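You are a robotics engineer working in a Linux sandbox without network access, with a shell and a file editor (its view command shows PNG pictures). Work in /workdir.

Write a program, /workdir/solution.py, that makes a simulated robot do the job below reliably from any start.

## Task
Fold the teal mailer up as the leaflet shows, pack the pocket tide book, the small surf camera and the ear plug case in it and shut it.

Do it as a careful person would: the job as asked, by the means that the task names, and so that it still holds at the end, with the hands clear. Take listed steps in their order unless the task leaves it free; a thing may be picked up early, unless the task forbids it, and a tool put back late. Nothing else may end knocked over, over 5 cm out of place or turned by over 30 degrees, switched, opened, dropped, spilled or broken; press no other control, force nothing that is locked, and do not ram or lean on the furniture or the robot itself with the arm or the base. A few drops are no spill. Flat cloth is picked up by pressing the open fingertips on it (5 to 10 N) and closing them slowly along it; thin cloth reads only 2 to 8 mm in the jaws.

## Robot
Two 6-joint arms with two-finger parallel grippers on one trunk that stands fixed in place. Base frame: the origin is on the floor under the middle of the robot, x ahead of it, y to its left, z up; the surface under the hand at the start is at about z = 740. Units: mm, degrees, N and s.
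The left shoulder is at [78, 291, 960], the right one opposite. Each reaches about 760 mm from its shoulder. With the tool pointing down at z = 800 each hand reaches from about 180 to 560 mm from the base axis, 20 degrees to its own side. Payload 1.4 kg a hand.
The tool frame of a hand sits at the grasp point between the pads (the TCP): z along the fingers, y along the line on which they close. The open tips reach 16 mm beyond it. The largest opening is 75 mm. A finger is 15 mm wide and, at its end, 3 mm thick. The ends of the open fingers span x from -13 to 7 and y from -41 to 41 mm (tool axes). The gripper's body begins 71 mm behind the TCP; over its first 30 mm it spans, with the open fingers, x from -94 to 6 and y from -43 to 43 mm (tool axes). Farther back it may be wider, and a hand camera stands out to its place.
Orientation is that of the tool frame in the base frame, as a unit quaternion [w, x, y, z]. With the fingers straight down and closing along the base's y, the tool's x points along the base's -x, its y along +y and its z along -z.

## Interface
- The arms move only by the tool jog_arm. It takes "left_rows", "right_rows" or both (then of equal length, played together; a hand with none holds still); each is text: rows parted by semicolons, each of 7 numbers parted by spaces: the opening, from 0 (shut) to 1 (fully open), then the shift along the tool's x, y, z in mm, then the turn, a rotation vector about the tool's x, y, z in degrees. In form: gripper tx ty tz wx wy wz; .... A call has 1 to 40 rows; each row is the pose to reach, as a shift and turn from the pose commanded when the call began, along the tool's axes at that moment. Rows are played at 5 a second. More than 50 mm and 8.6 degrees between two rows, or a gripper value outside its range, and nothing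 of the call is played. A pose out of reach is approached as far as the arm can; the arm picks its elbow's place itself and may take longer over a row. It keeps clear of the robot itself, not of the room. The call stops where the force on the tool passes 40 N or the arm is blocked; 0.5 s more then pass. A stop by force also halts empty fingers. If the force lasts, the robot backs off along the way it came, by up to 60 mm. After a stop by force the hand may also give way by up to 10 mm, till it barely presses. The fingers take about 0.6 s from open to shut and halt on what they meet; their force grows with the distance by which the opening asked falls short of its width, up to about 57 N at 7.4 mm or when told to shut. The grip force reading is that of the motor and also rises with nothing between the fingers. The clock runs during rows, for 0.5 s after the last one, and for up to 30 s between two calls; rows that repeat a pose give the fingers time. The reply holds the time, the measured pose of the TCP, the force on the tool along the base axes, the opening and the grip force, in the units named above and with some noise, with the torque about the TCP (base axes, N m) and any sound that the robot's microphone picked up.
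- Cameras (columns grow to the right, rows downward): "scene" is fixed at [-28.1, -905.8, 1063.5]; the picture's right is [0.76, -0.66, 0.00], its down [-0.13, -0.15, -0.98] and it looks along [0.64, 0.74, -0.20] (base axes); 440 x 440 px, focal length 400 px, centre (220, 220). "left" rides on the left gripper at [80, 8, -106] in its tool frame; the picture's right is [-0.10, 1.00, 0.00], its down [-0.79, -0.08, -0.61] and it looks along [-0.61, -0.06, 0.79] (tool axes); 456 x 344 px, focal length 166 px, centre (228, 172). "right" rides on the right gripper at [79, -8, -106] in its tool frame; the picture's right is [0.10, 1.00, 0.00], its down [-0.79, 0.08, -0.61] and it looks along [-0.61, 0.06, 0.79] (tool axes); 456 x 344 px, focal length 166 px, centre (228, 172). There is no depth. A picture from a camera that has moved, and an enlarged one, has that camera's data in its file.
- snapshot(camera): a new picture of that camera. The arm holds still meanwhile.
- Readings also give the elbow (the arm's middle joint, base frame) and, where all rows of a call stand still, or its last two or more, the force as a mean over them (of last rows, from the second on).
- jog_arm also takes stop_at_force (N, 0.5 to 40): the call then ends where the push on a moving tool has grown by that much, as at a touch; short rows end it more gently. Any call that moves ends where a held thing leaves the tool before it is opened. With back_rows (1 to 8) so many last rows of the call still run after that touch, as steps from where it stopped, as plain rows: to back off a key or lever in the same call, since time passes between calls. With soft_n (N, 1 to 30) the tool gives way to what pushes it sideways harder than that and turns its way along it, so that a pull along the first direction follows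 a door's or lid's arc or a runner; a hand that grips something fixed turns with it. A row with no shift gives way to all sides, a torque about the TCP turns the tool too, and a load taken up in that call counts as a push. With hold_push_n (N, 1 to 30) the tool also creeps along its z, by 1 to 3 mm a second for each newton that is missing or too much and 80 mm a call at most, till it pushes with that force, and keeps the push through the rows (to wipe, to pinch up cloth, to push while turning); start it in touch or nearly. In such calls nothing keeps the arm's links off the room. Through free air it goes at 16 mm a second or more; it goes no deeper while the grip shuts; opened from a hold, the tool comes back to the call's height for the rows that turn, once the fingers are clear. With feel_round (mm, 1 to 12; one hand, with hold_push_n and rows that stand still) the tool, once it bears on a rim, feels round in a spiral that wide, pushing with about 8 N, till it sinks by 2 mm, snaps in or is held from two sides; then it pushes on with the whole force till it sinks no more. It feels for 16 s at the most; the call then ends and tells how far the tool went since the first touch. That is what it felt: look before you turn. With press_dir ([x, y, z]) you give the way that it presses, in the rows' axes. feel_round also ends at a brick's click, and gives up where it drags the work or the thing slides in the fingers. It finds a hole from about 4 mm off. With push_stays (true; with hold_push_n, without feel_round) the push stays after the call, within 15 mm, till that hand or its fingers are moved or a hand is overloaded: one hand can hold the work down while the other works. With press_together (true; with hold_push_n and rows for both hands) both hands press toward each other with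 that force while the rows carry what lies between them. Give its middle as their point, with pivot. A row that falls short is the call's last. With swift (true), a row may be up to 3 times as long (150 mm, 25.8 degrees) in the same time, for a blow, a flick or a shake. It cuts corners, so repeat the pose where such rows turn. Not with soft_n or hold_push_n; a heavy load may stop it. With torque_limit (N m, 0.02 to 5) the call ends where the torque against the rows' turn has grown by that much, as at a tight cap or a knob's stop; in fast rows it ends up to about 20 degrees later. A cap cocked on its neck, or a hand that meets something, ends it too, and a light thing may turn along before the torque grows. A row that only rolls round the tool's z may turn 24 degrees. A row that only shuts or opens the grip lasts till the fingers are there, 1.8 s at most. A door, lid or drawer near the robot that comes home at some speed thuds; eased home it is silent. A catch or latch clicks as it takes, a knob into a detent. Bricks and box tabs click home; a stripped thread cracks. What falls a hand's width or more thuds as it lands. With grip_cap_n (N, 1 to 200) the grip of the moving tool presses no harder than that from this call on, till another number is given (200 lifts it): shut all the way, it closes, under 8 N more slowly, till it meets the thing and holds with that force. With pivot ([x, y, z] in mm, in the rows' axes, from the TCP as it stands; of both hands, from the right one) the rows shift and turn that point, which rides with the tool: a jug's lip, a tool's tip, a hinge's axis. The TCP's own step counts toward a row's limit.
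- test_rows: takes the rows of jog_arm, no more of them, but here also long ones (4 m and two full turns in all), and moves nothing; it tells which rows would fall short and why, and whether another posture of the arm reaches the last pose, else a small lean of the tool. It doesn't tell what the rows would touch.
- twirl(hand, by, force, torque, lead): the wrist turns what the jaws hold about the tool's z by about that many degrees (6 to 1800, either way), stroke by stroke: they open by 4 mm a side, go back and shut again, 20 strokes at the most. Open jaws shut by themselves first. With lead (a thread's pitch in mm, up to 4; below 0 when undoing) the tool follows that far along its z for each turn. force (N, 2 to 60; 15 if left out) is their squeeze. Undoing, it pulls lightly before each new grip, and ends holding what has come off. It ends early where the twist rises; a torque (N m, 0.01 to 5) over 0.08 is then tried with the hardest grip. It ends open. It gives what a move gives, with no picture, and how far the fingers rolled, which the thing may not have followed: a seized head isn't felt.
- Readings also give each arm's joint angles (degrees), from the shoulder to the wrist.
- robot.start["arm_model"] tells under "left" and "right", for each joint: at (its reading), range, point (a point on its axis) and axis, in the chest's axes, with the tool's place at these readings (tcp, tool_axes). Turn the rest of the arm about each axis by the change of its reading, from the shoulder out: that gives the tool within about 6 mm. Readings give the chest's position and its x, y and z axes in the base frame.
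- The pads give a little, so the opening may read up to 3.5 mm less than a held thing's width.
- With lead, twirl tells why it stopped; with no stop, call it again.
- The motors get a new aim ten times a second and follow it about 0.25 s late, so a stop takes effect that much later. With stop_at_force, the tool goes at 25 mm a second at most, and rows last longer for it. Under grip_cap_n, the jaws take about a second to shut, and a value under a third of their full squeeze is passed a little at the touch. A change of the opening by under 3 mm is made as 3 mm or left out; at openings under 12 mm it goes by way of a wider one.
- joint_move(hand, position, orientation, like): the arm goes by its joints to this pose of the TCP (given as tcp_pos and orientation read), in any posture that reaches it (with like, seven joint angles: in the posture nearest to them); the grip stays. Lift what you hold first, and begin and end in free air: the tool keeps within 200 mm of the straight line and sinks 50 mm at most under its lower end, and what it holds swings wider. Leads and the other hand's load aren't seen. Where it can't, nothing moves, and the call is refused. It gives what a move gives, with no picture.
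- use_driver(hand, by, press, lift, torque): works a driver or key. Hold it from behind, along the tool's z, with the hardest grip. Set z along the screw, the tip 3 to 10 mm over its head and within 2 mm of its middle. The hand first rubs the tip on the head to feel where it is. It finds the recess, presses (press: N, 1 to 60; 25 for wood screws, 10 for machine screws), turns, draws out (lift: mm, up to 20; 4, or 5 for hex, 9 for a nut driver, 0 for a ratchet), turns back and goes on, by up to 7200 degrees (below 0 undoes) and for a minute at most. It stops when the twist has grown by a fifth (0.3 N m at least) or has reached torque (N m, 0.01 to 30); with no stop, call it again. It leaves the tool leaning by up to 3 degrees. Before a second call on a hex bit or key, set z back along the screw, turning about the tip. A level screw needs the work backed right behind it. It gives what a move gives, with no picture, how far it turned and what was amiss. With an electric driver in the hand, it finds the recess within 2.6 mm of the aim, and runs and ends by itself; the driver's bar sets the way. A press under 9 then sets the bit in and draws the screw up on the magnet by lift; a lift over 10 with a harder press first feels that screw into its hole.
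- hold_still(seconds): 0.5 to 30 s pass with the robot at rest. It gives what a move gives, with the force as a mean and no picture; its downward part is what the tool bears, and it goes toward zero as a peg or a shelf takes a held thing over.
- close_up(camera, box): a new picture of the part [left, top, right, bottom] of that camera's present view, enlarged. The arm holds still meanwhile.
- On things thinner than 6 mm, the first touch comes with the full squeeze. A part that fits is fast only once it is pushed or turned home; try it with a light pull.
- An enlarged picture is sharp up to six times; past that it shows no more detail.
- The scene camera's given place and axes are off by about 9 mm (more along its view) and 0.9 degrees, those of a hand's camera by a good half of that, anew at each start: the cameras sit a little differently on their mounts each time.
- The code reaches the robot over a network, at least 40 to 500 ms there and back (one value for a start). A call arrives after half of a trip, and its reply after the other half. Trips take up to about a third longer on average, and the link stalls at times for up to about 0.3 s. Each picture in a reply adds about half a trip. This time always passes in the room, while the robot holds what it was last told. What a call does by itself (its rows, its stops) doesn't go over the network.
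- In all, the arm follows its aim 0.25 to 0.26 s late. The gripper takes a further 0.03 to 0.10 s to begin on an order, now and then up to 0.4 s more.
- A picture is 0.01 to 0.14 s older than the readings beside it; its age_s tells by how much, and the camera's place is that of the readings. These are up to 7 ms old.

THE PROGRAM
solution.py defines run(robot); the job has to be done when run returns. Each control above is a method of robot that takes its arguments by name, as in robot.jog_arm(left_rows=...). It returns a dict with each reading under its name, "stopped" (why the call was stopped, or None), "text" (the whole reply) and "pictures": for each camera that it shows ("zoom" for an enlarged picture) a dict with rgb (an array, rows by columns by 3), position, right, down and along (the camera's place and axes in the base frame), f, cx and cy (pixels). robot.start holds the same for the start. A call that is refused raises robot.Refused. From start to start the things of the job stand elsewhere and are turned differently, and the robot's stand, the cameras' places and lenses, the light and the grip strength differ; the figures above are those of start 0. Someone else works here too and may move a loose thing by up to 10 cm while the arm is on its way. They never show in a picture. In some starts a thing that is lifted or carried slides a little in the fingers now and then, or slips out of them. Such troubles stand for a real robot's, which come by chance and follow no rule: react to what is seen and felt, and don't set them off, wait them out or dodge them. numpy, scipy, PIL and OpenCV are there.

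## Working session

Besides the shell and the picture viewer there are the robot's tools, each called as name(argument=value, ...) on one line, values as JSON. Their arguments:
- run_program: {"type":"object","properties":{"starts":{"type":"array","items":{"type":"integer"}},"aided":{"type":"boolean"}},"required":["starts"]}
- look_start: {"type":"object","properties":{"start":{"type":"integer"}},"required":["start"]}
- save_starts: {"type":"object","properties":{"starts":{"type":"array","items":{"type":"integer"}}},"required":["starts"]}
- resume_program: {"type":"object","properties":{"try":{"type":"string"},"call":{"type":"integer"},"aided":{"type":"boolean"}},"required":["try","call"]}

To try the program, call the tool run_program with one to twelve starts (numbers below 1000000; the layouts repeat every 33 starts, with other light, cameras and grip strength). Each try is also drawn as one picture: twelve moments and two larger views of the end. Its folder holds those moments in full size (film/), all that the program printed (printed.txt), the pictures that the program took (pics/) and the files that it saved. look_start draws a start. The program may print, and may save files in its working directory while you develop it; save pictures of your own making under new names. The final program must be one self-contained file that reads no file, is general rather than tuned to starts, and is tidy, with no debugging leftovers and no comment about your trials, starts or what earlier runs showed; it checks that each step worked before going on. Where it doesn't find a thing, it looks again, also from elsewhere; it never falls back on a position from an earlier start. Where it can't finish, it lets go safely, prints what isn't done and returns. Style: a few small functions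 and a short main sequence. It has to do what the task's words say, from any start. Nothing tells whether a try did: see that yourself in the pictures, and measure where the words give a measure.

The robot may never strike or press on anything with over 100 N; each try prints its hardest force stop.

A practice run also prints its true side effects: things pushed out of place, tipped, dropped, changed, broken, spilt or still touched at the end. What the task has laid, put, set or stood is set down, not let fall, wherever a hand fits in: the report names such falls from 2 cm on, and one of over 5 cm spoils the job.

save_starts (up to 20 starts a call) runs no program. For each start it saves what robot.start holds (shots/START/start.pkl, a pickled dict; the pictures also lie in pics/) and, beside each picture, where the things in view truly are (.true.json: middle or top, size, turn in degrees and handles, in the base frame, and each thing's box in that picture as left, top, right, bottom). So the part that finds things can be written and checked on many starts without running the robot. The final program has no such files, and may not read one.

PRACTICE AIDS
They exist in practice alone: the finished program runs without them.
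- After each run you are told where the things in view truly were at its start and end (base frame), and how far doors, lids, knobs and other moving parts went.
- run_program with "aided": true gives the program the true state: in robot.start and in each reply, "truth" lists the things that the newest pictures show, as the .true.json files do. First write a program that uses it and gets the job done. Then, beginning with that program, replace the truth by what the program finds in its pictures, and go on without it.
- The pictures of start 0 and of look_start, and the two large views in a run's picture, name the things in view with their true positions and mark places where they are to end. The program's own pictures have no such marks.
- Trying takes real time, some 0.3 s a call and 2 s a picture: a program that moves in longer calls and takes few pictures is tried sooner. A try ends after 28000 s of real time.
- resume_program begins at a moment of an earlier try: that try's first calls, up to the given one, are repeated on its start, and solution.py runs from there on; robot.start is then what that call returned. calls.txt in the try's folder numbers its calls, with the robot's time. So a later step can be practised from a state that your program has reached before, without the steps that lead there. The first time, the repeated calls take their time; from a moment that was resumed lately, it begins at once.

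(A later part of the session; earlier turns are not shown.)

```bash
cd /workdir; ls; ls dev; wc -l dev/*.py
```

```text
__pycache__
dev
pics
runs
shots
solution.py
start0
v
aid.py
aid0.py
an1.py
an2.py
an3.py
cal.pkl
core.py
e1.py
e10.py
e11.py
e12.py
e13.py
e14.py
e15.py
e16.py
e17.py
e18.py
e2.py
e3.py
e4.py
e5.py
e6.py
e7.py
e8.py
e9.py
fit0.py
fold.py
items.py
lib0.py
mk.sh
model.py
sheet.py
slide.py
survey.py
t1.py
t2.py
t3.py
u.py
vis.py
   63 dev/aid.py
   13 dev/aid0.py
   24 dev/an1.py
   18 dev/an2.py
   29 dev/an3.py
  221 dev/core.py
   29 dev/e1.py
   13 dev/e10.py
   36 dev/e11.py
   23 dev/e12.py
   20 dev/e13.py
   27 dev/e14.py
   29 dev/e15.py
   37 dev/e16.py
   13 dev/e17.py
   17 dev/e18.py
   18 dev/e2.py
   16 dev/e3.py
   36 dev/e4.py
   23 dev/e5.py
   29 dev/e6.py
   20 dev/e7.py
   24 dev/e8.py
   32 dev/e9.py
   71 dev/fit0.py
   65 dev/fold.py
   30 dev/items.py
   74 dev/lib0.py
   88 dev/model.py
   13 dev/sheet.py
   60 dev/slide.py
   38 dev/survey.py
   12 dev/t1.py
   16 dev/t2.py
   18 dev/t3.py
   14 dev/u.py
  166 dev/vis.py
 1475 total
```

```bash
cd /workdir/dev; cat core.py model.py
```

```text
import numpy as np
import cv2
from scipy.optimize import least_squares
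from scipy.spatial.transform import Rotation

TABLE = 740.0
X, Y, Z = np.eye(3)
FLIP = np.diag([-1.0, 1.0, -1.0])
TIP = np.array([2.0, 0.0, 16.0])                      # middle of the fingers' ends, tool frame
LOW = np.array([-148, -88, 2, -88, 2, -118.0])
HIGH = np.array([173, 118, 175, 88, 178, 118.0])
STIFFNESS = np.array([80, 80, 80, 10, 10, 10.0])      # N m / rad
FRICTION = np.array([0.27, 0.95, 0.55, 0.45, 0.6, 0.45])  # degrees by which a moving joint trails
HULL = np.array([(x, y, z) for y in (-43, 43) for x, z in ((4, 0), (-96, -87), (4, -87), (-96, -180), (4, -180))]
                + [(100, y, z) for y in (-25, 25) for z in (-105, -150)])  # corners of the hand and its camera


class Trouble(Exception):
    """A step did not work."""


# ---------------------------------------------------------------- geometry

def vec(*values):
    return np.array(values, float)


def unit(v):
    return v / np.linalg.norm(v)


def turn(rotvec):
    """Rotation matrix of a rotation vector in degrees."""
    return cv2.Rodrigues(np.radians(np.asarray(rotvec, float)))[0]


def turn_of(R):
    return np.degrees(Rotation.from_matrix(R).as_rotvec())


def pose(R=np.eye(3), p=(0, 0, 0)):
    T = np.eye(4)
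    T[:3, :3], T[:3, 3] = R, p
    return T


def small(x):
    """Pose of a shift and a rotation vector."""
    return pose(turn(x[3:6]), x[:3])


def inv(T):
    return pose(T[:3, :3].T, -T[:3, :3].T @ T[:3, 3])


def apply(T, points):
    return np.asarray(points, float) @ T[:3, :3].T + T[:3, 3]


def yaw_of(T):
    return np.degrees(np.arctan2(T[1, 0], T[0, 0]))


def wrap(degrees):
    return (degrees + 180) % 360 - 180


def on_table(x, y, yaw):
    return pose(turn(yaw * Z), (x, y, TABLE))


def forward(side, q):
    """Pose of the fingers' ends, and the joints' points and axes."""
    R, p = np.eye(3), vec(60, 300 * side, 960)
    points, axes = [], []
    for axis, angle, link in zip((-side * Z, Y, Y, Y, side * X, side * Z), q - vec(0, 0, 90, 90, 90, 0),
                                 ((20, 0, 0), (0, 0, 264), (245, 0, 60), (0, 0, -74), (0, 0, 0), (-44, 0, -166.3))):
        points.append(p)
        axes.append(R @ axis)
        R = R @ turn(axis * angle)
        p = p + R @ link
    return pose(R @ FLIP, p + R @ FLIP @ TIP), np.array(points), np.array(axes)


def inverse(side, T):
    """Joint angles for a pose of the fingers' ends; NaN where it is too far."""
    w = apply(T, -TIP - (44, 0, 166.3)) - (60, 300 * side, 960)
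    swing = np.arctan2(w[1], w[0])
    pitch, tilt, roll = Rotation.from_matrix(turn(-np.degrees(swing) * Z) @ T[:3, :3] @ FLIP).as_euler("YXZ")
    r, z = np.hypot(w[0], w[1]) - 20 + 74 * np.sin(pitch), w[2] + 74 * np.cos(pitch)
    span, upper, fore = np.hypot(r, z), 264, np.hypot(245, 60)
    if not 100 < span < upper + fore:
        return np.full(6, np.nan)
    shoulder = np.arctan2(r, z) - np.arccos((upper ** 2 + span ** 2 - fore ** 2) / (2 * upper * span))
    elbow = np.pi - np.arccos((upper ** 2 + fore ** 2 - span ** 2) / (2 * upper * fore)) + np.arctan2(60, 245)
    return np.degrees([-side * swing, shoulder, elbow, pitch - shoulder - elbow + np.pi,
                       side * tilt + np.pi / 2, side * roll])


def between(A, B, share):
    R = A[:3, :3] @ turn(share * turn_of(A[:3, :3].T @ B[:3, :3]))
    return pose(R, A[:3, 3] + share * (B[:3, 3] - A[:3, 3]))


# ---------------------------------------------------------------- arms

class Arm:
    """One arm, moved in true coordinates: its calibration, friction and give are allowed for."""

    def __init__(self, robot, name):
        self.robot, self.name, self.side = robot, name, 1 if name == "left" else -1
        self.errors = np.zeros(15)          # joint offsets, base shift and turn, camera turn
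        self.lens = None                    # the camera's pose in the frame of the fingers' ends
        self.read(robot.start)
        self.sent = self.sensed
        self.aim, self.opening = self.at, self.width
        self.force, self.drag = np.zeros(3), np.zeros(6)
        self.bearing = np.zeros(3)          # where on the hand the force acts

    def read(self, reply):
        w, x, y, z = reply[self.name + "_orientation"]
        self.sensed = pose(Rotation.from_quat([x, y, z, w]).as_matrix(), reply[self.name + "_tcp_pos"]) @ pose(p=TIP)
        self.q = inverse(self.side, self.sensed)
        self.width = reply[self.name + "_grip_width"]

    def true_pose(self, q, errors):
        return self.mount(errors) @ forward(self.side, q + errors[:6])[0]

    def mount(self, errors):
        foot = pose(p=(60, 300 * self.side, 900))
        return foot @ small(errors[6:12]) @ inv(foot)

    @property
    def at(self):
        return self.true_pose(self.q, self.errors)

    def joints(self, T):
        return inverse(self.side, inv(self.mount(self.errors)) @ T) - self.errors[:6]

    def reaches(self, T, spare=3):
        q, hull = self.joints(T), apply(T, HULL)
        on_body = (hull[:, 0] < 170) & (hull[:, 2] < 860) & (np.abs(hull[:, 1]) < 470)
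        return bool(np.all((q > LOW + spare) & (q < HIGH - spare)) and q[2] > 28 and not on_body.any())

    def command(self, T, force, before):
        """The pose to command so that the fingers' ends come to T and push with this force."""
        q = self.joints(T)
        if np.isnan(q).any():
            raise Trouble(f"the {self.name} hand cannot reach {T[:3, 3].round()}")
        self.drag = np.clip(self.drag + np.nan_to_num(q - self.joints(before)) / 0.25, -1, 1)
        tool, points, axes = forward(self.side, q)
        torque = np.cross(axes, apply(tool, self.bearing) - points) @ force / 1000
        return forward(self.side, q + np.degrees(torque / STIFFNESS) + FRICTION * self.drag)[0]

    def plan(self, way, speed):
        """Commanded poses and openings, row by row, along way points (pose, opening, force)."""
        rows = []
        for point in way:
            T, opening, force = (tuple(point) + (None, None))[:3] if isinstance(point, tuple) else (point, None, None)
            opening = self.opening if opening is None else opening
            force = np.zeros(3) if force is None else np.asarray(force, float)
            A, F, before = self.aim, self.force, self.aim
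            travel = np.linalg.norm(T[:3, 3] - A[:3, 3] + (force - F) * (2, 2, 1.2))
            twist = np.linalg.norm(turn_of(A[:3, :3].T @ T[:3, :3]))
            count = int(np.ceil(max(travel / (speed / 5), twist / (speed / 12), (twist + 1.4 * np.linalg.norm(force - F)) / 5, 1)))
            for k in range(1, count + 1):
                step = between(A, T, k / count)
                rows.append((self.command(step, F + (force - F) * k / count, before), opening))
                before = step
            self.aim, self.opening, self.force = T, opening, force
        return rows

    def text(self, rows):
        back = inv(self.sent @ pose(p=-TIP))
        steps = [(back @ T @ pose(p=-TIP), opening) for T, opening in rows]
        return "; ".join(" ".join(f"{v:.3f}" for v in (min(opening / 75, 1), *T[:3, 3], *turn_of(T[:3, :3])))
                         for T, opening in steps)

    def move(self, *way, speed=120, rest=1, **options):
        return play({self: self.plan(way, speed)}, rest, **options)

    def jump(self, T):
        """Go by the joints, through free air; this also puts the commanded pose beyond doubt."""
        self.force, self.drag = np.zeros(3), np.zeros(6)
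        q = self.joints(T)
        if np.isnan(q).any():
            raise Trouble(f"the {self.name} hand cannot reach {T[:3, 3].round()}")
        sent = forward(self.side, q)[0]
        x, y, z, w = Rotation.from_matrix(sent[:3, :3]).as_quat()
        reply = self.robot.joint_move(hand=self.name, position=apply(sent, -TIP).tolist(), orientation=[w, x, y, z],
                                      like=np.insert(q, 2, 0).tolist())
        self.sent, self.aim = sent, T
        self.read(reply)
        watch(reply, [self])


def play(plans, rest=1, **options):
    """Play the planned rows of one or both arms together."""
    count = max(len(rows) for rows in plans.values()) + rest
    plans = {arm: rows + rows[-1:] * (count - len(rows)) for arm, rows in plans.items()}
    for first in range(0, count, 40):
        part = {arm: rows[first:first + 40] for arm, rows in plans.items()}
        reply = next(iter(plans)).robot.jog_arm(**{arm.name + "_rows": arm.text(rows) for arm, rows in part.items()}, **options)
        for arm, rows in part.items():
            arm.sent = rows[-1][0]
        for arm in (arm, arm.other):
            arm.read(reply)
        if reply["stopped"] or "out of reach" in reply["text"]:
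            for arm in (arm, arm.other):
                arm.sent, arm.aim, arm.force = arm.sensed, arm.at, np.zeros(3)
            raise Trouble(f"a move was stopped: {reply['stopped'] or 'out of reach'}") from watch(reply, list(plans))
    watch(reply, list(plans))
    return reply


def both_arms(robot):
    left, right = Arm(robot, "left"), Arm(robot, "right")
    left.other, right.other = right, left
    return left, right


# ---------------------------------------------------------------- the mailer

BOARD = 2.8


def box(x0, x1, y0, y1):
    return [(x0, y0), (x1, y0), (x1, y1), (x0, y1)]


def panels():
    """Each panel's parent, a point on its crease, the way it extends from there, and its outline.

    The mailer's frame lies under the middle of its floor: x to its right, y toward the lid."""
    tuck = [(75, 221.7), (75, 258), (72, 269), (65, 276), (55, 279)]
    table = {"floor": (None, (0, 0), X, box(-90.7, 90.7, -54, 54)),
             "front": ("floor", (0, -54), -Y, box(-87.4, 87.4, -117, -54)),
             "back": ("floor", (0, 54), Y, box(-87.4, 87.4, 54, 117)),
             "lid": ("back", (0, 117), Y, box(-80.5, 80.5, 117, 221.7)),
             "tuck": ("lid", (0, 221.7), Y, tuck + [(-x, y) for x, y in tuck[::-1]])}
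    ear = vec((87.4, 57.5), (133, 57.5), (136, 60), (136, 100), (111, 113.5), (87.4, 115))
    wing = vec((80, 118), (92, 121), (105, 130), (118, 144), (131, 163), (131, 196), (80, 213))
    inner = vec((160.5, -51), (222.5, -49), (222.5, 49), (160.5, 51))
    for s in (1, -1):
        for name, parent, crease, shape in (("front ear", "front", 87.4, ear * (1, -1)), ("back ear", "back", 87.4, ear),
                                            ("wing", "lid", 79.6, wing), ("outer", "floor", 90.7, box(90.7, 153.8, -56, 56)),
                                            ("top", ("outer", s), 153.8, box(153.8, 160.5, -52, 52)),
                                            ("inner", ("top", s), 160.5, inner)):
            table[name, s] = (parent, (s * crease, 0), s * X, np.asarray(shape) * (s, 1))
    return {name: (parent, vec(*at, BOARD / 2), way, np.c_[shape, np.full(len(shape), BOARD / 2)])
            for name, (parent, at, way, shape) in table.items()}


PANELS = panels()
CREASES = [name for name in PANELS if name != "floor"]


class Mailer:
    """Where the mailer lies and how far each crease is folded."""

    def __init__(self, x, y, yaw):
        self.state = {"x": x, "y": y, "yaw": yaw, **{name: 0.0 for name in CREASES}}

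    def __getitem__(self, name):
        return self.state[name]

    def but(self, changes):
        other = Mailer(0, 0, 0)
        other.state = {**self.state, **changes}
        return other

    @property
    def frame(self):
        return on_table(self["x"], self["y"], self["yaw"])

    def poses(self):
        """For each panel, the pose that takes its points on the flat blank to where they are now."""
        poses = {"floor": self.frame}
        for name in CREASES:
            parent, at, way, _ = PANELS[name]
            R = turn(self[name] * vec(way[1], -way[0], 0))
            poses[name] = poses[parent] @ pose(R, at - R @ at)
        return poses

    def shapes(self):
        return {name: apply(T, PANELS[name][3]) for name, T in self.poses().items()}


def rim_points(step=6):
    """Points along the edges of all panels: their panel, place and the edge's direction."""
    owners, points, ways = [], [], []
    for index, (_, _, _, shape) in enumerate(PANELS.values()):
        for a, b in zip(shape, np.roll(shape, -1, 0)):
            count = int(np.linalg.norm(b - a) / step)
            for k in range(count):
                owners.append(index)
                points.append(a + (b - a) * (k + 0.5) / count)
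                ways.append(unit(b - a))
    return np.array(owners), np.array(points), np.array(ways)


RIM_OWNER, RIM, RIM_WAY = rim_points()


def rim(mailer, points=RIM):
    T = np.array(list(mailer.poses().values()))[RIM_OWNER]
    return np.einsum("nij,nj->ni", T[:, :3, :3], points) + T[:, :3, 3]
```

```bash
cd /workdir/dev; cat fold.py slide.py items.py aid.py survey.py mk.sh
```

```text
# ---------------------------------------------------------------- folding

class Station:
    """A frame under the middle of the mailer's floor, with its axes about those of the robot."""

    def __init__(self, mailer):
        self.frame = mailer.frame @ pose(turn(-90 * round(mailer["yaw"] / 90) * Z))

    def hand(self, arm, at, lean=0, pitch=0, roll=0, yaw=0):
        return self.frame @ pose(turn(yaw * Z) @ slanted(arm.side, lean, pitch, roll), at)

    def way(self, direction):
        return self.frame[:3, :3] @ direction


def raised(T, height):
    return pose(p=height * Z) @ T


def ray(side, angle):
    """The direction of a flap that lay out to this side and is folded up by the angle."""
    return vec(0, side * np.cos(np.radians(angle)), np.sin(np.radians(angle)))


def touch(arm, T, force, opening=0, above=60):
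    """Come down on the board or the table, gently, and press on it."""
    arm.jump(raised(T, above))
    arm.move((raised(T, 10), opening), rest=0)
    play({arm: arm.plan([(T, opening, -2 * Z)], 18) + arm.plan([(T, opening, -force * Z)], 40)})


def lift(arm, height=70):
    arm.move(raised(arm.aim, 10), raised(arm.aim, height), speed=100, rest=0)


def get_under(arm, station, x, edge, rise=14, push=6, opening=30):
    """Take a flat flap's edge up a little by friction, then twist the finger's corner in under it."""
    side = arm.side
    arm.bearing = vec(0, side * opening / 2, 0)
    inward = station.way(-side * Y)

    def pad(y, z, lean, pitch, yaw):
        return station.hand(arm, (x, side * y, z), lean, pitch, 0, side * yaw) @ pose(p=-arm.bearing)

    for lean in (16, 12, 19, 14, 10):
        touch(arm, pad(edge + 9, 1, lean, -4, -6), 5, opening, 40)
        arm.move((pad(edge, 1, lean, -4, -6), opening, push * inward - 3 * Z), speed=30)
        arm.move(*[(pad(edge, rise, *slant), opening, push * inward + Z * rise / 14) for slant in
                   ((lean, -4, -6), (22, 27, 0), (45, 28, 15))], speed=55)
        _, y, z = apply(inv(station.frame) @ arm.at, arm.bearing)
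        note('under', side * y - edge, z)
        arm.move((pad(edge - 15, rise, 48, 10, 5), opening, Z), speed=60) if side * y < edge - 4 else None
        if side * y < edge - 4:
            return
        arm.move((pad(edge + 20, rise + 20, 30, 10, 5), opening), speed=80)
    raise Trouble("no finger went under a flap")


def sweep(arm, station, x, crease, path, opening=0, lean=50, speed=80):
    """Take the outer finger's end along (angle, radius, force) about a crease."""
    arm.bearing = vec(0, arm.side * opening / 2, 0)
    arm.move(*[(station.hand(arm, (x, arm.side * crease, BOARD / 2) + radius * ray(arm.side, angle), lean) @ pose(p=-arm.bearing),
                opening, station.way(force * ray(arm.side, angle + 90))) for angle, radius, force in path], speed=speed)


# ---------------------------------------------------------------- sliding the flat blank

NOTCHES = [((136, -56), (1, -1), (-136, 56), (-1, 1)), ((136, 56), (1, 1), (-136, -56), (-1, -1)),
           ((78, 218), (1, 0.4), (-136, -56), (-1, -1)), ((-78, 218), (-1, 0.4), (136, -56), (1, -1))]


def upright(arm, point):
    """The most upright pose in which the fingers' ends reach a point, or None."""
    away = np.degrees(np.arctan2(point[1] - 300 * arm.side, point[0] - 60))
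    for pitch in np.arange(0, 41, 2):
        T = pose(turn(0.7 * away * Z) @ slanted(arm.side, 0, pitch), point)
        if arm.reaches(T) and arm.reaches(raised(T, 45)):
            return T


def squeezing(arms, place, corners, edge, gap=5):
    """Both hands' poses in two opposite corners of the blank, if they can be there."""
    poses = [upright(arm, apply(on_table(*place), (*(corner + gap * vec(*out)), 1))) for arm, (corner, out) in zip(arms, corners)]
    if poses[0] is None or poses[1] is None or min(T[0, 3] for T in poses) < edge + 12:
        return None
    apart = poses[0][:3, 3] - poses[1][:3, 3]
    return poses if apart[1] > 0.3 * abs(apart[0]) else None


def stroke(arms, start, goal, edge):
    """The pair of corners and the blank's places with which it gets nearest to the goal in one go."""
    best = (0, None, None)
    change = vec(goal[0] - start[0], goal[1] - start[1], wrap(goal[2] - start[2]))
    for a, a_out, b, b_out in NOTCHES:
        for corners in (((a, a_out), (b, b_out)), ((b, b_out), (a, a_out))):
            if squeezing(arms, start, corners, edge, 13) is None:
                continue
            places = [start]
            for part in (change * (1, 1, 0), change * (0, 0, 1)):
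                count = int(np.linalg.norm(part * (1, 1, 2.5)) / 12) + 1
                for _ in range(count):
                    if squeezing(arms, places[-1] + part / count, corners, edge) is None:
                        break
                    places.append(places[-1] + part / count)
            gain = np.linalg.norm((places[-1] - start) * (1, 1, 2.5))
            if gain > best[0] + 10:
                best = (gain, corners, places)
    return best[1:]


def slide(arms, corners, places, edge):
    """Squeeze the blank lightly between two fingertips in its corners and take it along."""
    for arm, T in zip(arms, squeezing(arms, places[0], corners, edge, 13)):
        touch(arm, T, 3, above=45)
    rows = {arm: [] for arm in arms}
    for index, place in enumerate(places[:1] + places):
        poses = squeezing(arms, place, corners, edge)
        for arm, T, other in zip(arms, poses, poses[::-1]):
            rows[arm] += arm.plan([(T, 0, 4 * unit(other[:3, 3] - T[:3, 3]) - 3 * Z)], 130 if index else 30)
        count = max(len(part) for part in rows.values())
        rows = {arm: part + part[-1:] * (count - len(part)) for arm, part in rows.items()}
    play(rows, rest=2)
    play({arm: arm.plan([(T, 0), raised(T, 45)], 80) for arm, T in zip(arms, squeezing(arms, places[-1], corners, edge - 20, 9) or poses)})


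# ---------------------------------------------------------------- the things to pack

SIZES = {"book": (80, 52, 16), "camera": (58, 40, 24), "case": (46, 46, 18)}


def grasp(arm, name, place):
    """A pose from which the jaws close on the thing, or None."""
    x, y, yaw = place
    away = np.degrees(np.arctan2(y - 300 * arm.side, x - 60))
    yaws = {"book": [yaw, yaw + 180], "camera": [yaw + 90 * k for k in range(4)], "case": [away]}[name]
    for pitch in (0, 10, 20, 30, 38):
        for yaw in sorted(yaws, key=lambda yaw: abs(wrap(yaw - away))):
            T = pose(turn(yaw * Z) @ slanted(arm.side, 0, pitch), (x, y, TABLE + 3))
            if arm.reaches(T) and arm.reaches(raised(T, 50)):
                return T


def pick(arm, T, width):
    touch(arm, T, 2, 75, 50)
    arm.move((T, 0, -Z), rest=7, grip_cap_n=25)
    return abs(arm.width - width) < 6


def put(arm, T, opening=75):
    arm.move((raised(T, 8), 0), rest=0)
    arm.move((T, 0, -2 * Z), speed=18)
    arm.move((T, opening), rest=3)
    lift(arm)


import builtins, pickle
np.set_printoptions(precision=1, suppress=True, linewidth=200)
_LOG = open('log.txt', 'w')
_LAST = {'calls': 0}
def note(*a, **k):
    builtins.print(*a, **k, file=_LOG); _LOG.flush()
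def truth(r):
    t = r.get('truth', [])
    t = t['things'] if isinstance(t, dict) else t
    return {x['name'].replace('teal mailer ', '').replace('teal ', ''): x for x in t}
NAMES = {'front wall': 'front', 'back wall': 'back', 'lid': 'lid', 'tuck flap': 'tuck'}
for _w, _s in (('right', 1), ('left', -1)):
    for _a, _b in (('front ear', 'front ear'), ('back ear', 'back ear'), ('lid wing', 'wing'), ('outer wall', 'outer'), ('wall top', 'top'), ('inner wall', 'inner')):
        NAMES[_w + ' ' + _a] = (_b, _s)
def short(n): return n[:2] if isinstance(n, str) else ('R' if n[1] > 0 else 'L') + ''.join(w[0] for w in n[0].split())
def true_state(r):
    T = truth(r); s = {NAMES[n]: t['now'] for n, t in T.items() if n in NAMES}
    if 'mailer' in T: s.update(x=T['mailer']['centre'][0], y=T['mailer']['centre'][1], yaw=T['mailer']['yaw'])
    return s
def watch(reply, arms):
    _LAST['reply'] = reply
    if not _LAST.get('on'): return
    s = 't%.0f' % reply['time_s']
    for a in arms:
        s += ' %s%s e%s F%s w%.0f' % (a.name[0], a.at[:3, 3].round(1), (a.at - a.aim)[:3, 3].round(1), np.round(reply[a.name + '_wrist_force']), a.width)
    T = truth(reply)
    if 'mailer' in T:
        m = T['mailer']; s += ' M(%.0f %.0f %.0f t%d)' % (*m['centre'][:2], m['yaw'], m['tilt'])
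    s += ' ' + ' '.join('%s%.0f' % (short(NAMES[n]), t['now']) for n, t in T.items() if n in NAMES and abs(t['now']) > .5)
    for l in reply['text'].split('\n'):
        if not l.startswith(('left_', 'right_', 'time', 'chest', 'truth', 'stops so far')) and 'joints allow' not in l and l.strip(): s += ' |' + l[:400]
    note(s)
def refresh(robot):
    r = robot.snapshot(camera='scene'); _LAST['on'] = True
    return r
def save_state(arms, mailer):
    pickle.dump(([(a.errors, a.lens) for a in arms], mailer.state), open('state.pkl', 'wb'))

def boot(robot, path):
    arms = both_arms(robot)
    cal, state = pickle.load(open(path, 'rb'))[:2]
    for a, (e, l) in zip(arms, cal):
        a.errors, a.lens = e, l; a.aim = a.at
    _LAST['on'] = True
    return arms, Mailer(0, 0, 0).but(state)


def gauge(robot, mailer):
    t = true_state(refresh(robot))
    return mailer.frame @ inv(on_table(t['x'], t['y'], t['yaw']))
def aided(G, robot=None):
    t = true_state(refresh(robot) if robot else _LAST['reply'])
    M = G @ on_table(t['x'], t['y'], t['yaw'])
    return Mailer(0, 0, 0).but({**t, 'x': M[0, 3], 'y': M[1, 3], 'yaw': yaw_of(M)})
def boot18(robot):
    arms, m0 = boot(robot, '/workdir/runs/014_start18/state.pkl')
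    G = m0.frame @ inv(on_table(433, 79, 175))
    return arms, G, aided(G, robot)
ITEM_NAMES = {'book': 'pocket tide book', 'camera': 'small surf camera', 'case': 'ear plug case'}
def true_item(G, robot, name):
    t = truth(refresh(robot))[ITEM_NAMES[name]]
    M = G @ on_table(*t['centre'][:2], t['yaw'])
    return vec(M[0, 3], M[1, 3], yaw_of(M))
def slanted(side, lean, pitch=0, roll=0):
    """Fingers down, leaning in from the arm's own side, tipped forward by pitch and rolled."""
    return turn(-side * lean * X) @ turn(-pitch * Y) @ turn(-side * roll * Z) @ FLIP


def park(arm):
    arm.jump(pose(slanted(arm.side, 0), (270, 380 * arm.side, 930)))


def survey(robot, arms):
    """Find the flat blank, and calibrate both arms by looking at it from many postures."""
    for arm in arms:
        arm.lens = inv(arm.sensed) @ camera_pose(robot.start["pictures"][arm.name])
    mailer = find_blank([View(robot.start["pictures"][arm.name]) for arm in arms])
    for arm in arms:
        park(arm)
    views = {arm: [] for arm in arms}
    middle = np.clip(apply(mailer.frame, (0, 60, 0)), (360, -100, 0), (470, 100, 999))
    for arm in arms:
        zooms = []
        for lean, pitch, roll, shift in ((0, 0, 0, (-90, 60, 180)), (25, 20, 0, (-40, 0, 130)), (0, 25, 50, (-20, 70, 150)),
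                                         (15, 0, 100, (0, 40, 140)), (50, 0, 85, (20, 20, 130)), (40, -10, 40, (-40, 60, 110)),
                                         (65, 15, 0, (-50, 90, 100)), (35, 0, -25, (-70, 10, 130))):
            arm.jump(pose(slanted(arm.side, lean, pitch, roll), middle + vec(*shift) * (1, arm.side, 1)))
            view = look(arm)
            guess = view.at
            count = place_camera(view, mailer, (24, 14, 8, 5, 3))
            note(arm.name, count, (inv(guess) @ view.at)[:3, 3], turn_of((inv(guess) @ view.at)[:3, :3]))
            if count > 70:
                views[arm].append(view)
            if len(zooms) < 3:
                zooms.append(robot.close_up(camera=arm.name, box=[162, 115, 294, 215])["pictures"]["zoom"])
        before = arm.lens
        note("sight", sight_fingers(arm, zooms), (arm.lens - before)[:3, 3])
        park(arm)
    return calibrate(arms, views, mailer), views


#!/bin/sh
cd /workdir/dev; cat "$@" > ../solution.py; python3 -m py_compile ../solution.py
```

```bash
cd /workdir/dev; cat vis.py; cat e15.py e17.py e18.py; cat u.py sheet.py
```

```text
# ---------------------------------------------------------------- seeing

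def camera_pose(picture):
    return pose(np.array([picture["right"], picture["down"], picture["along"]]).T, picture["position"])


class View:
    """A picture and the place from which it was taken."""

    def __init__(self, picture, at=None):
        self.rgb = np.asarray(picture["rgb"], np.float32)
        self.f, self.centre = picture["f"], vec(picture["cx"], picture["cy"]) - 0.5
        self.at = camera_pose(picture) if at is None else at

    def pixels(self, points, at=None):
        local = apply(inv(self.at if at is None else at), points)
        return self.centre + self.f * local[..., :2] / np.maximum(local[..., 2:], 1e-3)

    def colours(self, pixels):
        """Colours at a 2-D array of pixels; black outside of the picture."""
        pixels = np.clip(pixels, -9, 9999).astype(np.float32)
        return cv2.remap(self.rgb, pixels[..., 0], pixels[..., 1], cv2.INTER_LINEAR)

    def on_plane(self, pixels, z):
        rays = np.c_[(np.atleast_2d(pixels) - self.centre) / self.f, np.ones(len(np.atleast_2d(pixels)))] @ self.at[:3, :3].T
        return self.at[:3, 3] + rays * ((z - self.at[2, 3]) / rays[:, 2:])


def look(arm):
    picture = arm.robot.snapshot(camera=arm.name)["pictures"][arm.name]
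    view = View(picture, arm.at @ pose(turn(arm.errors[12:])) @ arm.lens)
    view.q = arm.q
    return view


def tealness(rgb):
    return (rgb[..., 1] - rgb[..., 0]) / (rgb[..., 1] + rgb[..., 0] + 20)


def sight_fingers(arm, zooms):
    """Set the camera's place on the hand by where the ends of the open fingers show in enlarged pictures."""
    view = View(zooms[0], arm.lens)
    light = cv2.GaussianBlur(np.max([np.asarray(zoom["rgb"], np.float32).max(2) for zoom in zooms], 0), (0, 0), 1)
    ends = vec((4.5, -38.4, 0), (4.5, 38.4, 0))
    found = []
    for u, v in view.pixels(ends).astype(int):
        left = max(u - 45, 0)
        patch = light[:v + 90, left:u + 45]
        dark = patch < (np.percentile(patch, 5) + np.median(patch[:v - 40])) / 2
        labels = cv2.connectedComponents(dark.astype(np.uint8))[1]
        rows, columns = np.nonzero(labels == np.bincount(labels[-1][dark[-1]], minlength=1).argmax())
        found.append((left + columns[rows <= rows.min() + 1].mean(), rows.min()))
    fit = least_squares(lambda shift: (view.pixels(ends + shift) - found).ravel(), np.zeros(3))
    if np.linalg.norm(fit.x) > 15 or np.abs(fit.fun).max() > 5:
        return False
    arm.lens = pose(p=-fit.x) @ arm.lens
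    return True


def covered(eye, points, mailer):
    """Which of the lines of sight from the eye through these points meet the mailer."""
    hit = np.zeros(len(points), bool)
    for name, T in mailer.poses().items():
        shape, start, ends = PANELS[name][3], apply(inv(T), eye), apply(inv(T), points)
        share = (BOARD / 2 - start[2]) / (ends[:, 2] - start[2] + 1e-9)
        at = start[:2] + share[:, None] * (ends[:, :2] - start[:2])
        sides = np.roll(shape, -1, 0)[:, :2] - shape[:, :2]
        cross = sides[:, 0] * (at[:, None, 1] - shape[:, 1]) - sides[:, 1] * (at[:, None, 0] - shape[:, 0])
        hit |= (share > 0) & (np.all(cross >= 0, 1) | np.all(cross <= 0, 1))
    return hit


def outline(view, mailer):
    """The rim points that lie on the mailer's outline in a view, on the face that sticks out, and their normals."""
    eye, points = view.at[:3, 3], rim(mailer)
    out = np.cross(points - eye, rim(mailer, RIM + RIM_WAY) - points)
    out /= np.linalg.norm(out, axis=1, keepdims=True)
    one, other = covered(eye, points + 3 * out, mailer), covered(eye, points - 3 * out, mailer)
    out *= np.where(one, -1, 1)[:, None]
    up = rim(mailer, RIM + Z) - points
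    face = RIM + np.sign(np.sum(up * out, 1))[:, None] * Z * BOARD / 2
    points = rim(mailer, face)
    pixels = view.pixels(points)
    along = view.pixels(rim(mailer, face + RIM_WAY)) - pixels
    normals = along[:, ::-1] * (1, -1) / (np.linalg.norm(along, axis=1, keepdims=True) + 1e-9)
    normals *= np.sign(np.sum(normals * (view.pixels(points + out) - pixels), 1))[:, None]
    return (one != other) & (apply(inv(view.at), points)[:, 2] > 30), face, pixels, normals


def trace(view, mailer, span):
    """Match the outline to the nearest borders of teal: which rim points, their face, where found, and normals."""
    usable, face, pixels, normals = outline(view, mailer)
    steps = np.arange(-span - 2, span + 2.1, 0.5)
    colours = view.colours(pixels[:, None] + steps[:, None] * normals[:, None])
    last = np.cumsum(np.clip((tealness(colours) - 0.06) / 0.1, -1, 1), 1).argmax(1)
    usable &= (last > 3) & (last < len(steps) - 5)
    last = np.clip(last, 4, len(steps) - 6)
    border = colours[np.arange(len(last))[:, None], last[:, None] + np.arange(-4, 6)]
    teal, beyond = border[:, :1], border[:, -1:]
    usable &= (tealness(teal[:, 0]) > 0.12) & (tealness(beyond[:, 0]) < 0.03) & (beyond[:, 0].max(1) > 70)
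    share = np.sum((border - beyond) * (teal - beyond), 2) / (np.sum((teal - beyond) ** 2, 2) + 1)
    offset = steps[last - 4] + (np.clip(share, 0, 1).sum(1) - 0.5) / 2
    return usable, face, (pixels + offset[:, None] * normals)[usable], normals[usable]


def place_camera(view, mailer, spans=(14, 8, 5, 3)):
    """Where the camera truly is, by the mailer's outline, and how many points agree."""
    for span in spans:
        usable, face, found, normals = trace(view, mailer, span)
        if usable.sum() < 20:
            return 0
        points = rim(mailer, face)[usable]
        fit = least_squares(lambda x: np.sum((view.pixels(points, view.at @ small(x)) - found) * normals, 1),
                            np.zeros(6), loss="cauchy", f_scale=span / 6)
        view.at = view.at @ small(fit.x)
    return int(np.sum(np.abs(fit.fun) < 0.7))


def table_map(views, feature, z, step):
    """Mean of a colour feature over the views, on a grid at height z: rows along x from 100, columns along y from -700."""
    grid = np.stack(np.meshgrid(np.arange(100, 850, step), np.arange(-700, 700, step), [z], indexing="ij"), -1)[:, :, 0]
    total, weight = 0, 0.1
    for view in views:
        colours = view.colours(view.pixels(grid))
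        lit = colours.max(2) > 55
        total, weight = total + feature(colours) * lit, weight + lit
    return (total / weight).astype(np.float32)


def find_blank(views, step=5):
    """The flat blank's place: where its shape best covers what is teal."""
    teal = table_map(views, lambda rgb: np.clip((tealness(rgb) - 0.06) / 0.08, -1, 1), TABLE + BOARD, step)
    teal, best = np.pad(teal, 64), (-np.inf,)
    for yaw in range(-180, 180, 4):
        stencil = np.zeros((129, 129), np.uint8)
        for shape in Mailer(0, 0, yaw).shapes().values():
            cv2.fillConvexPoly(stencil, np.round(shape[:, 1::-1] / step + 64).astype(np.int32), 1)
        stencil = 2.0 * stencil - cv2.dilate(stencil, np.ones((9, 9)))
        _, score, _, (column, row) = cv2.minMaxLoc(cv2.matchTemplate(teal, stencil.astype(np.float32), cv2.TM_CCORR))
        best = max(best, (score / np.abs(stencil).sum(), 100 + row * step, column * step - 700, yaw))
    return Mailer(*best[1:]) if best[0] > 0.25 else None


def calibrate(arms, views, mailer):
    """Fit both arms' errors and the blank's place to views whose cameras were placed by the blank."""
    spread = vec(*[3] * 6, 3, 3, 3, 0.7, 0.7, 0.7, 0.5, 0.5, 0.5)

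    def misfit(x):
        blank = on_table(*x[30:]) @ inv(mailer.frame)
        rest = [x[:30] / np.tile(spread, 2)]
        for arm, errors in zip(arms, (x[:15], x[15:30])):
            for view in views[arm]:
                hand = blank @ view.at @ inv(arm.lens) @ pose(turn(-errors[12:]))
                miss = inv(hand) @ arm.true_pose(view.q, errors)
                rest += [miss[:3, 3] / 1.2, turn_of(miss[:3, :3]) / 0.4]
        return np.concatenate(rest)

    fit = least_squares(misfit, np.r_[arms[0].errors, arms[1].errors, mailer["x"], mailer["y"], mailer["yaw"]],
                        loss="soft_l1", f_scale=1.5)
    for arm, errors in zip(arms, (fit.x[:15], fit.x[15:30])):
        arm.errors = errors
        arm.aim = arm.at
    note("calibration", fit.x, fit.fun[30:].reshape(-1, 6).std(0) * [1.2, 1.2, 1.2, .4, .4, .4])
    return Mailer(*fit.x[30:])


def run(robot):
    (L, R), G, m = boot18(robot)
    for a in (L, R): park(a)
    S = Station(m)
    note('back')
    touch(L, S.hand(L, (0, 25, 4), 55), 18)
    get_under(R, S, 0, 279)
    sweep(R, S, 0, 54, [(a, 205, 1.5) for a in range(10, 51, 5)], 30)
    sweep(R, S, 0, 54, [(35, 207, 0), (20, 210, 0), (12, 250, 0)], 30)
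    sweep(R, S, 0, 54, [(12, 250, 0), (12, 250, 0), (10, 200, 0)])
    for path in ([(a, 200, 1.5) for a in range(20, 81, 10)], [(80, 150, 2), (80, 100, 3), (85, 55, 4)],
                 [(a, 52, 5) for a in range(95, 140, 10)], [(a, 50, 5) for a in (145, 155, 165)], ):
        sweep(R, S, 0, 54, path)
    watch(robot.hold_still(seconds=10), [R])
    sweep(R, S, 0, 54, [(a, 52, 0) for a in (150, 120, 90, 60)])
    look(L); look(R)
    sweep(R, S, 0, 54, [(45, 150, 0)])
    lift(L); park(R); park(L)
    S = Station(aided(G))
    note('front')
    R.jump(S.hand(R, (-100, -100, 290), 0, 30))
    R.move(S.hand(R, (-100, 15, 270), -12, 30), S.hand(R, (-60, 0, 64), -12, 30))
    touch(R, S.hand(R, (-60, 0, 4), -12, 30), 18)
    get_under(L, S, 45, 117, 9, 8)
    for path in ([(a, 48, 4.5) for a in range(20, 140, 10)], [(a, 48, 5) for a in (145, 155, 165)], ):
        sweep(L, S, 45, 54, path, 30)
    watch(robot.hold_still(seconds=10), [L])
    sweep(L, S, 45, 54, [(a, 50, 0) for a in (150, 120, 90, 60)], 30)
    look(L); look(R)
def run(robot):
    (L, R), G, m = boot18(robot)
    S = Station(m)
    note('front')
    R.jump(S.hand(R, (-190, -130, 170), 0, 10))
    R.move(S.hand(R, (-190, 20, 170), -12, 10), S.hand(R, (-60, 0, 64), -12, 30))
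    touch(R, S.hand(R, (-60, 0, 4), -12, 30), 18)
    get_under(L, S, 45, 117, 9, 8)
    for path in ([(a, 48, 4.5) for a in range(20, 140, 10)], [(a, 48, 5) for a in (145, 155, 165)], ):
        sweep(L, S, 45, 54, path, 30)
    watch(robot.hold_still(seconds=10), [L])
    sweep(L, S, 45, 54, [(a, 50, 0) for a in (150, 120, 90, 60)], 30)
    look(L); look(R)
def run(robot):
    arms, G, m = boot18(robot); L, R = arms
    for a in arms: park(a)
    edge = 205
    for name, arm, y in (('case', L, 645), ('camera', R, -340)):
        T = grasp(arm, name, true_item(G, robot, name))
        note(name, pick(arm, T, SIZES[name][1]))
        goal = pose(slanted(arm.side, 0, np.degrees(np.arccos(-T[2, 2]))), (320, y, TABLE + 3))
        arm.move((raised(T, 18), 0), (raised(goal, 18), 0))
        put(arm, goal); park(arm)
    for k in range(5):
        m = aided(G, robot); start = vec(m['x'], m['y'], m['yaw']); goal = vec(370, 110, 0)
        if np.linalg.norm(start[:2] - goal[:2]) < 20 and abs(wrap(start[2])) < 6: break
        corners, places = stroke(arms, start, goal, edge)
        note(corners, places[-1])
        slide(arms, corners, places, edge)
        for a in arms: park(a)
import json,numpy as np,cv2,pickle,glob
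from scipy.spatial.transform import Rotation as Ro
np.set_printoptions(precision=2,suppress=True,linewidth=170)
def load(f):
    f=f[:-4] if f.endswith('.png') else f
    p={k:(np.array(v) if isinstance(v,list) else v) for k,v in json.load(open(f+'.json')).items()}
    p['rgb']=cv2.imread(f+'.png')[...,::-1].copy(); return p
def start(s): return pickle.load(open(f'/workdir/shots/{s}/start.pkl','rb'))
def true(s):
    T={}
    for c in ['scene','left','right']:
        for t in json.load(open(f'/workdir/shots/{s}/pics/000_{c}.true.json'))['things']: T[t['name']]=t
    return T
def save(f,im): cv2.imwrite(f,np.ascontiguousarray(im[...,::-1]))
import sys,glob
from PIL import Image, ImageDraw
# usage: sheet.py out cols width files...
out,cols,w=sys.argv[1],int(sys.argv[2]),int(sys.argv[3]); fs=sys.argv[4:]
ims=[Image.open(f).convert('RGB') for f in fs]
ims=[i.resize((w,round(i.height*w/i.width)),Image.LANCZOS) for i in ims]
rows=[ims[i:i+cols] for i in range(0,len(ims),cols)]
W=Image.new('RGB',(cols*w,sum(max(i.height for i in r) for r in rows)));y=0;k=0
for r in rows:
    for c,i in enumerate(r):
        ImageDraw.Draw(i).text((3,3),fs[k].split('/')[-1][:-4],fill='yellow');W.paste(i,(c*w,y));k+=1
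    y+=max(i.height for i in r)
W.save(out)
```

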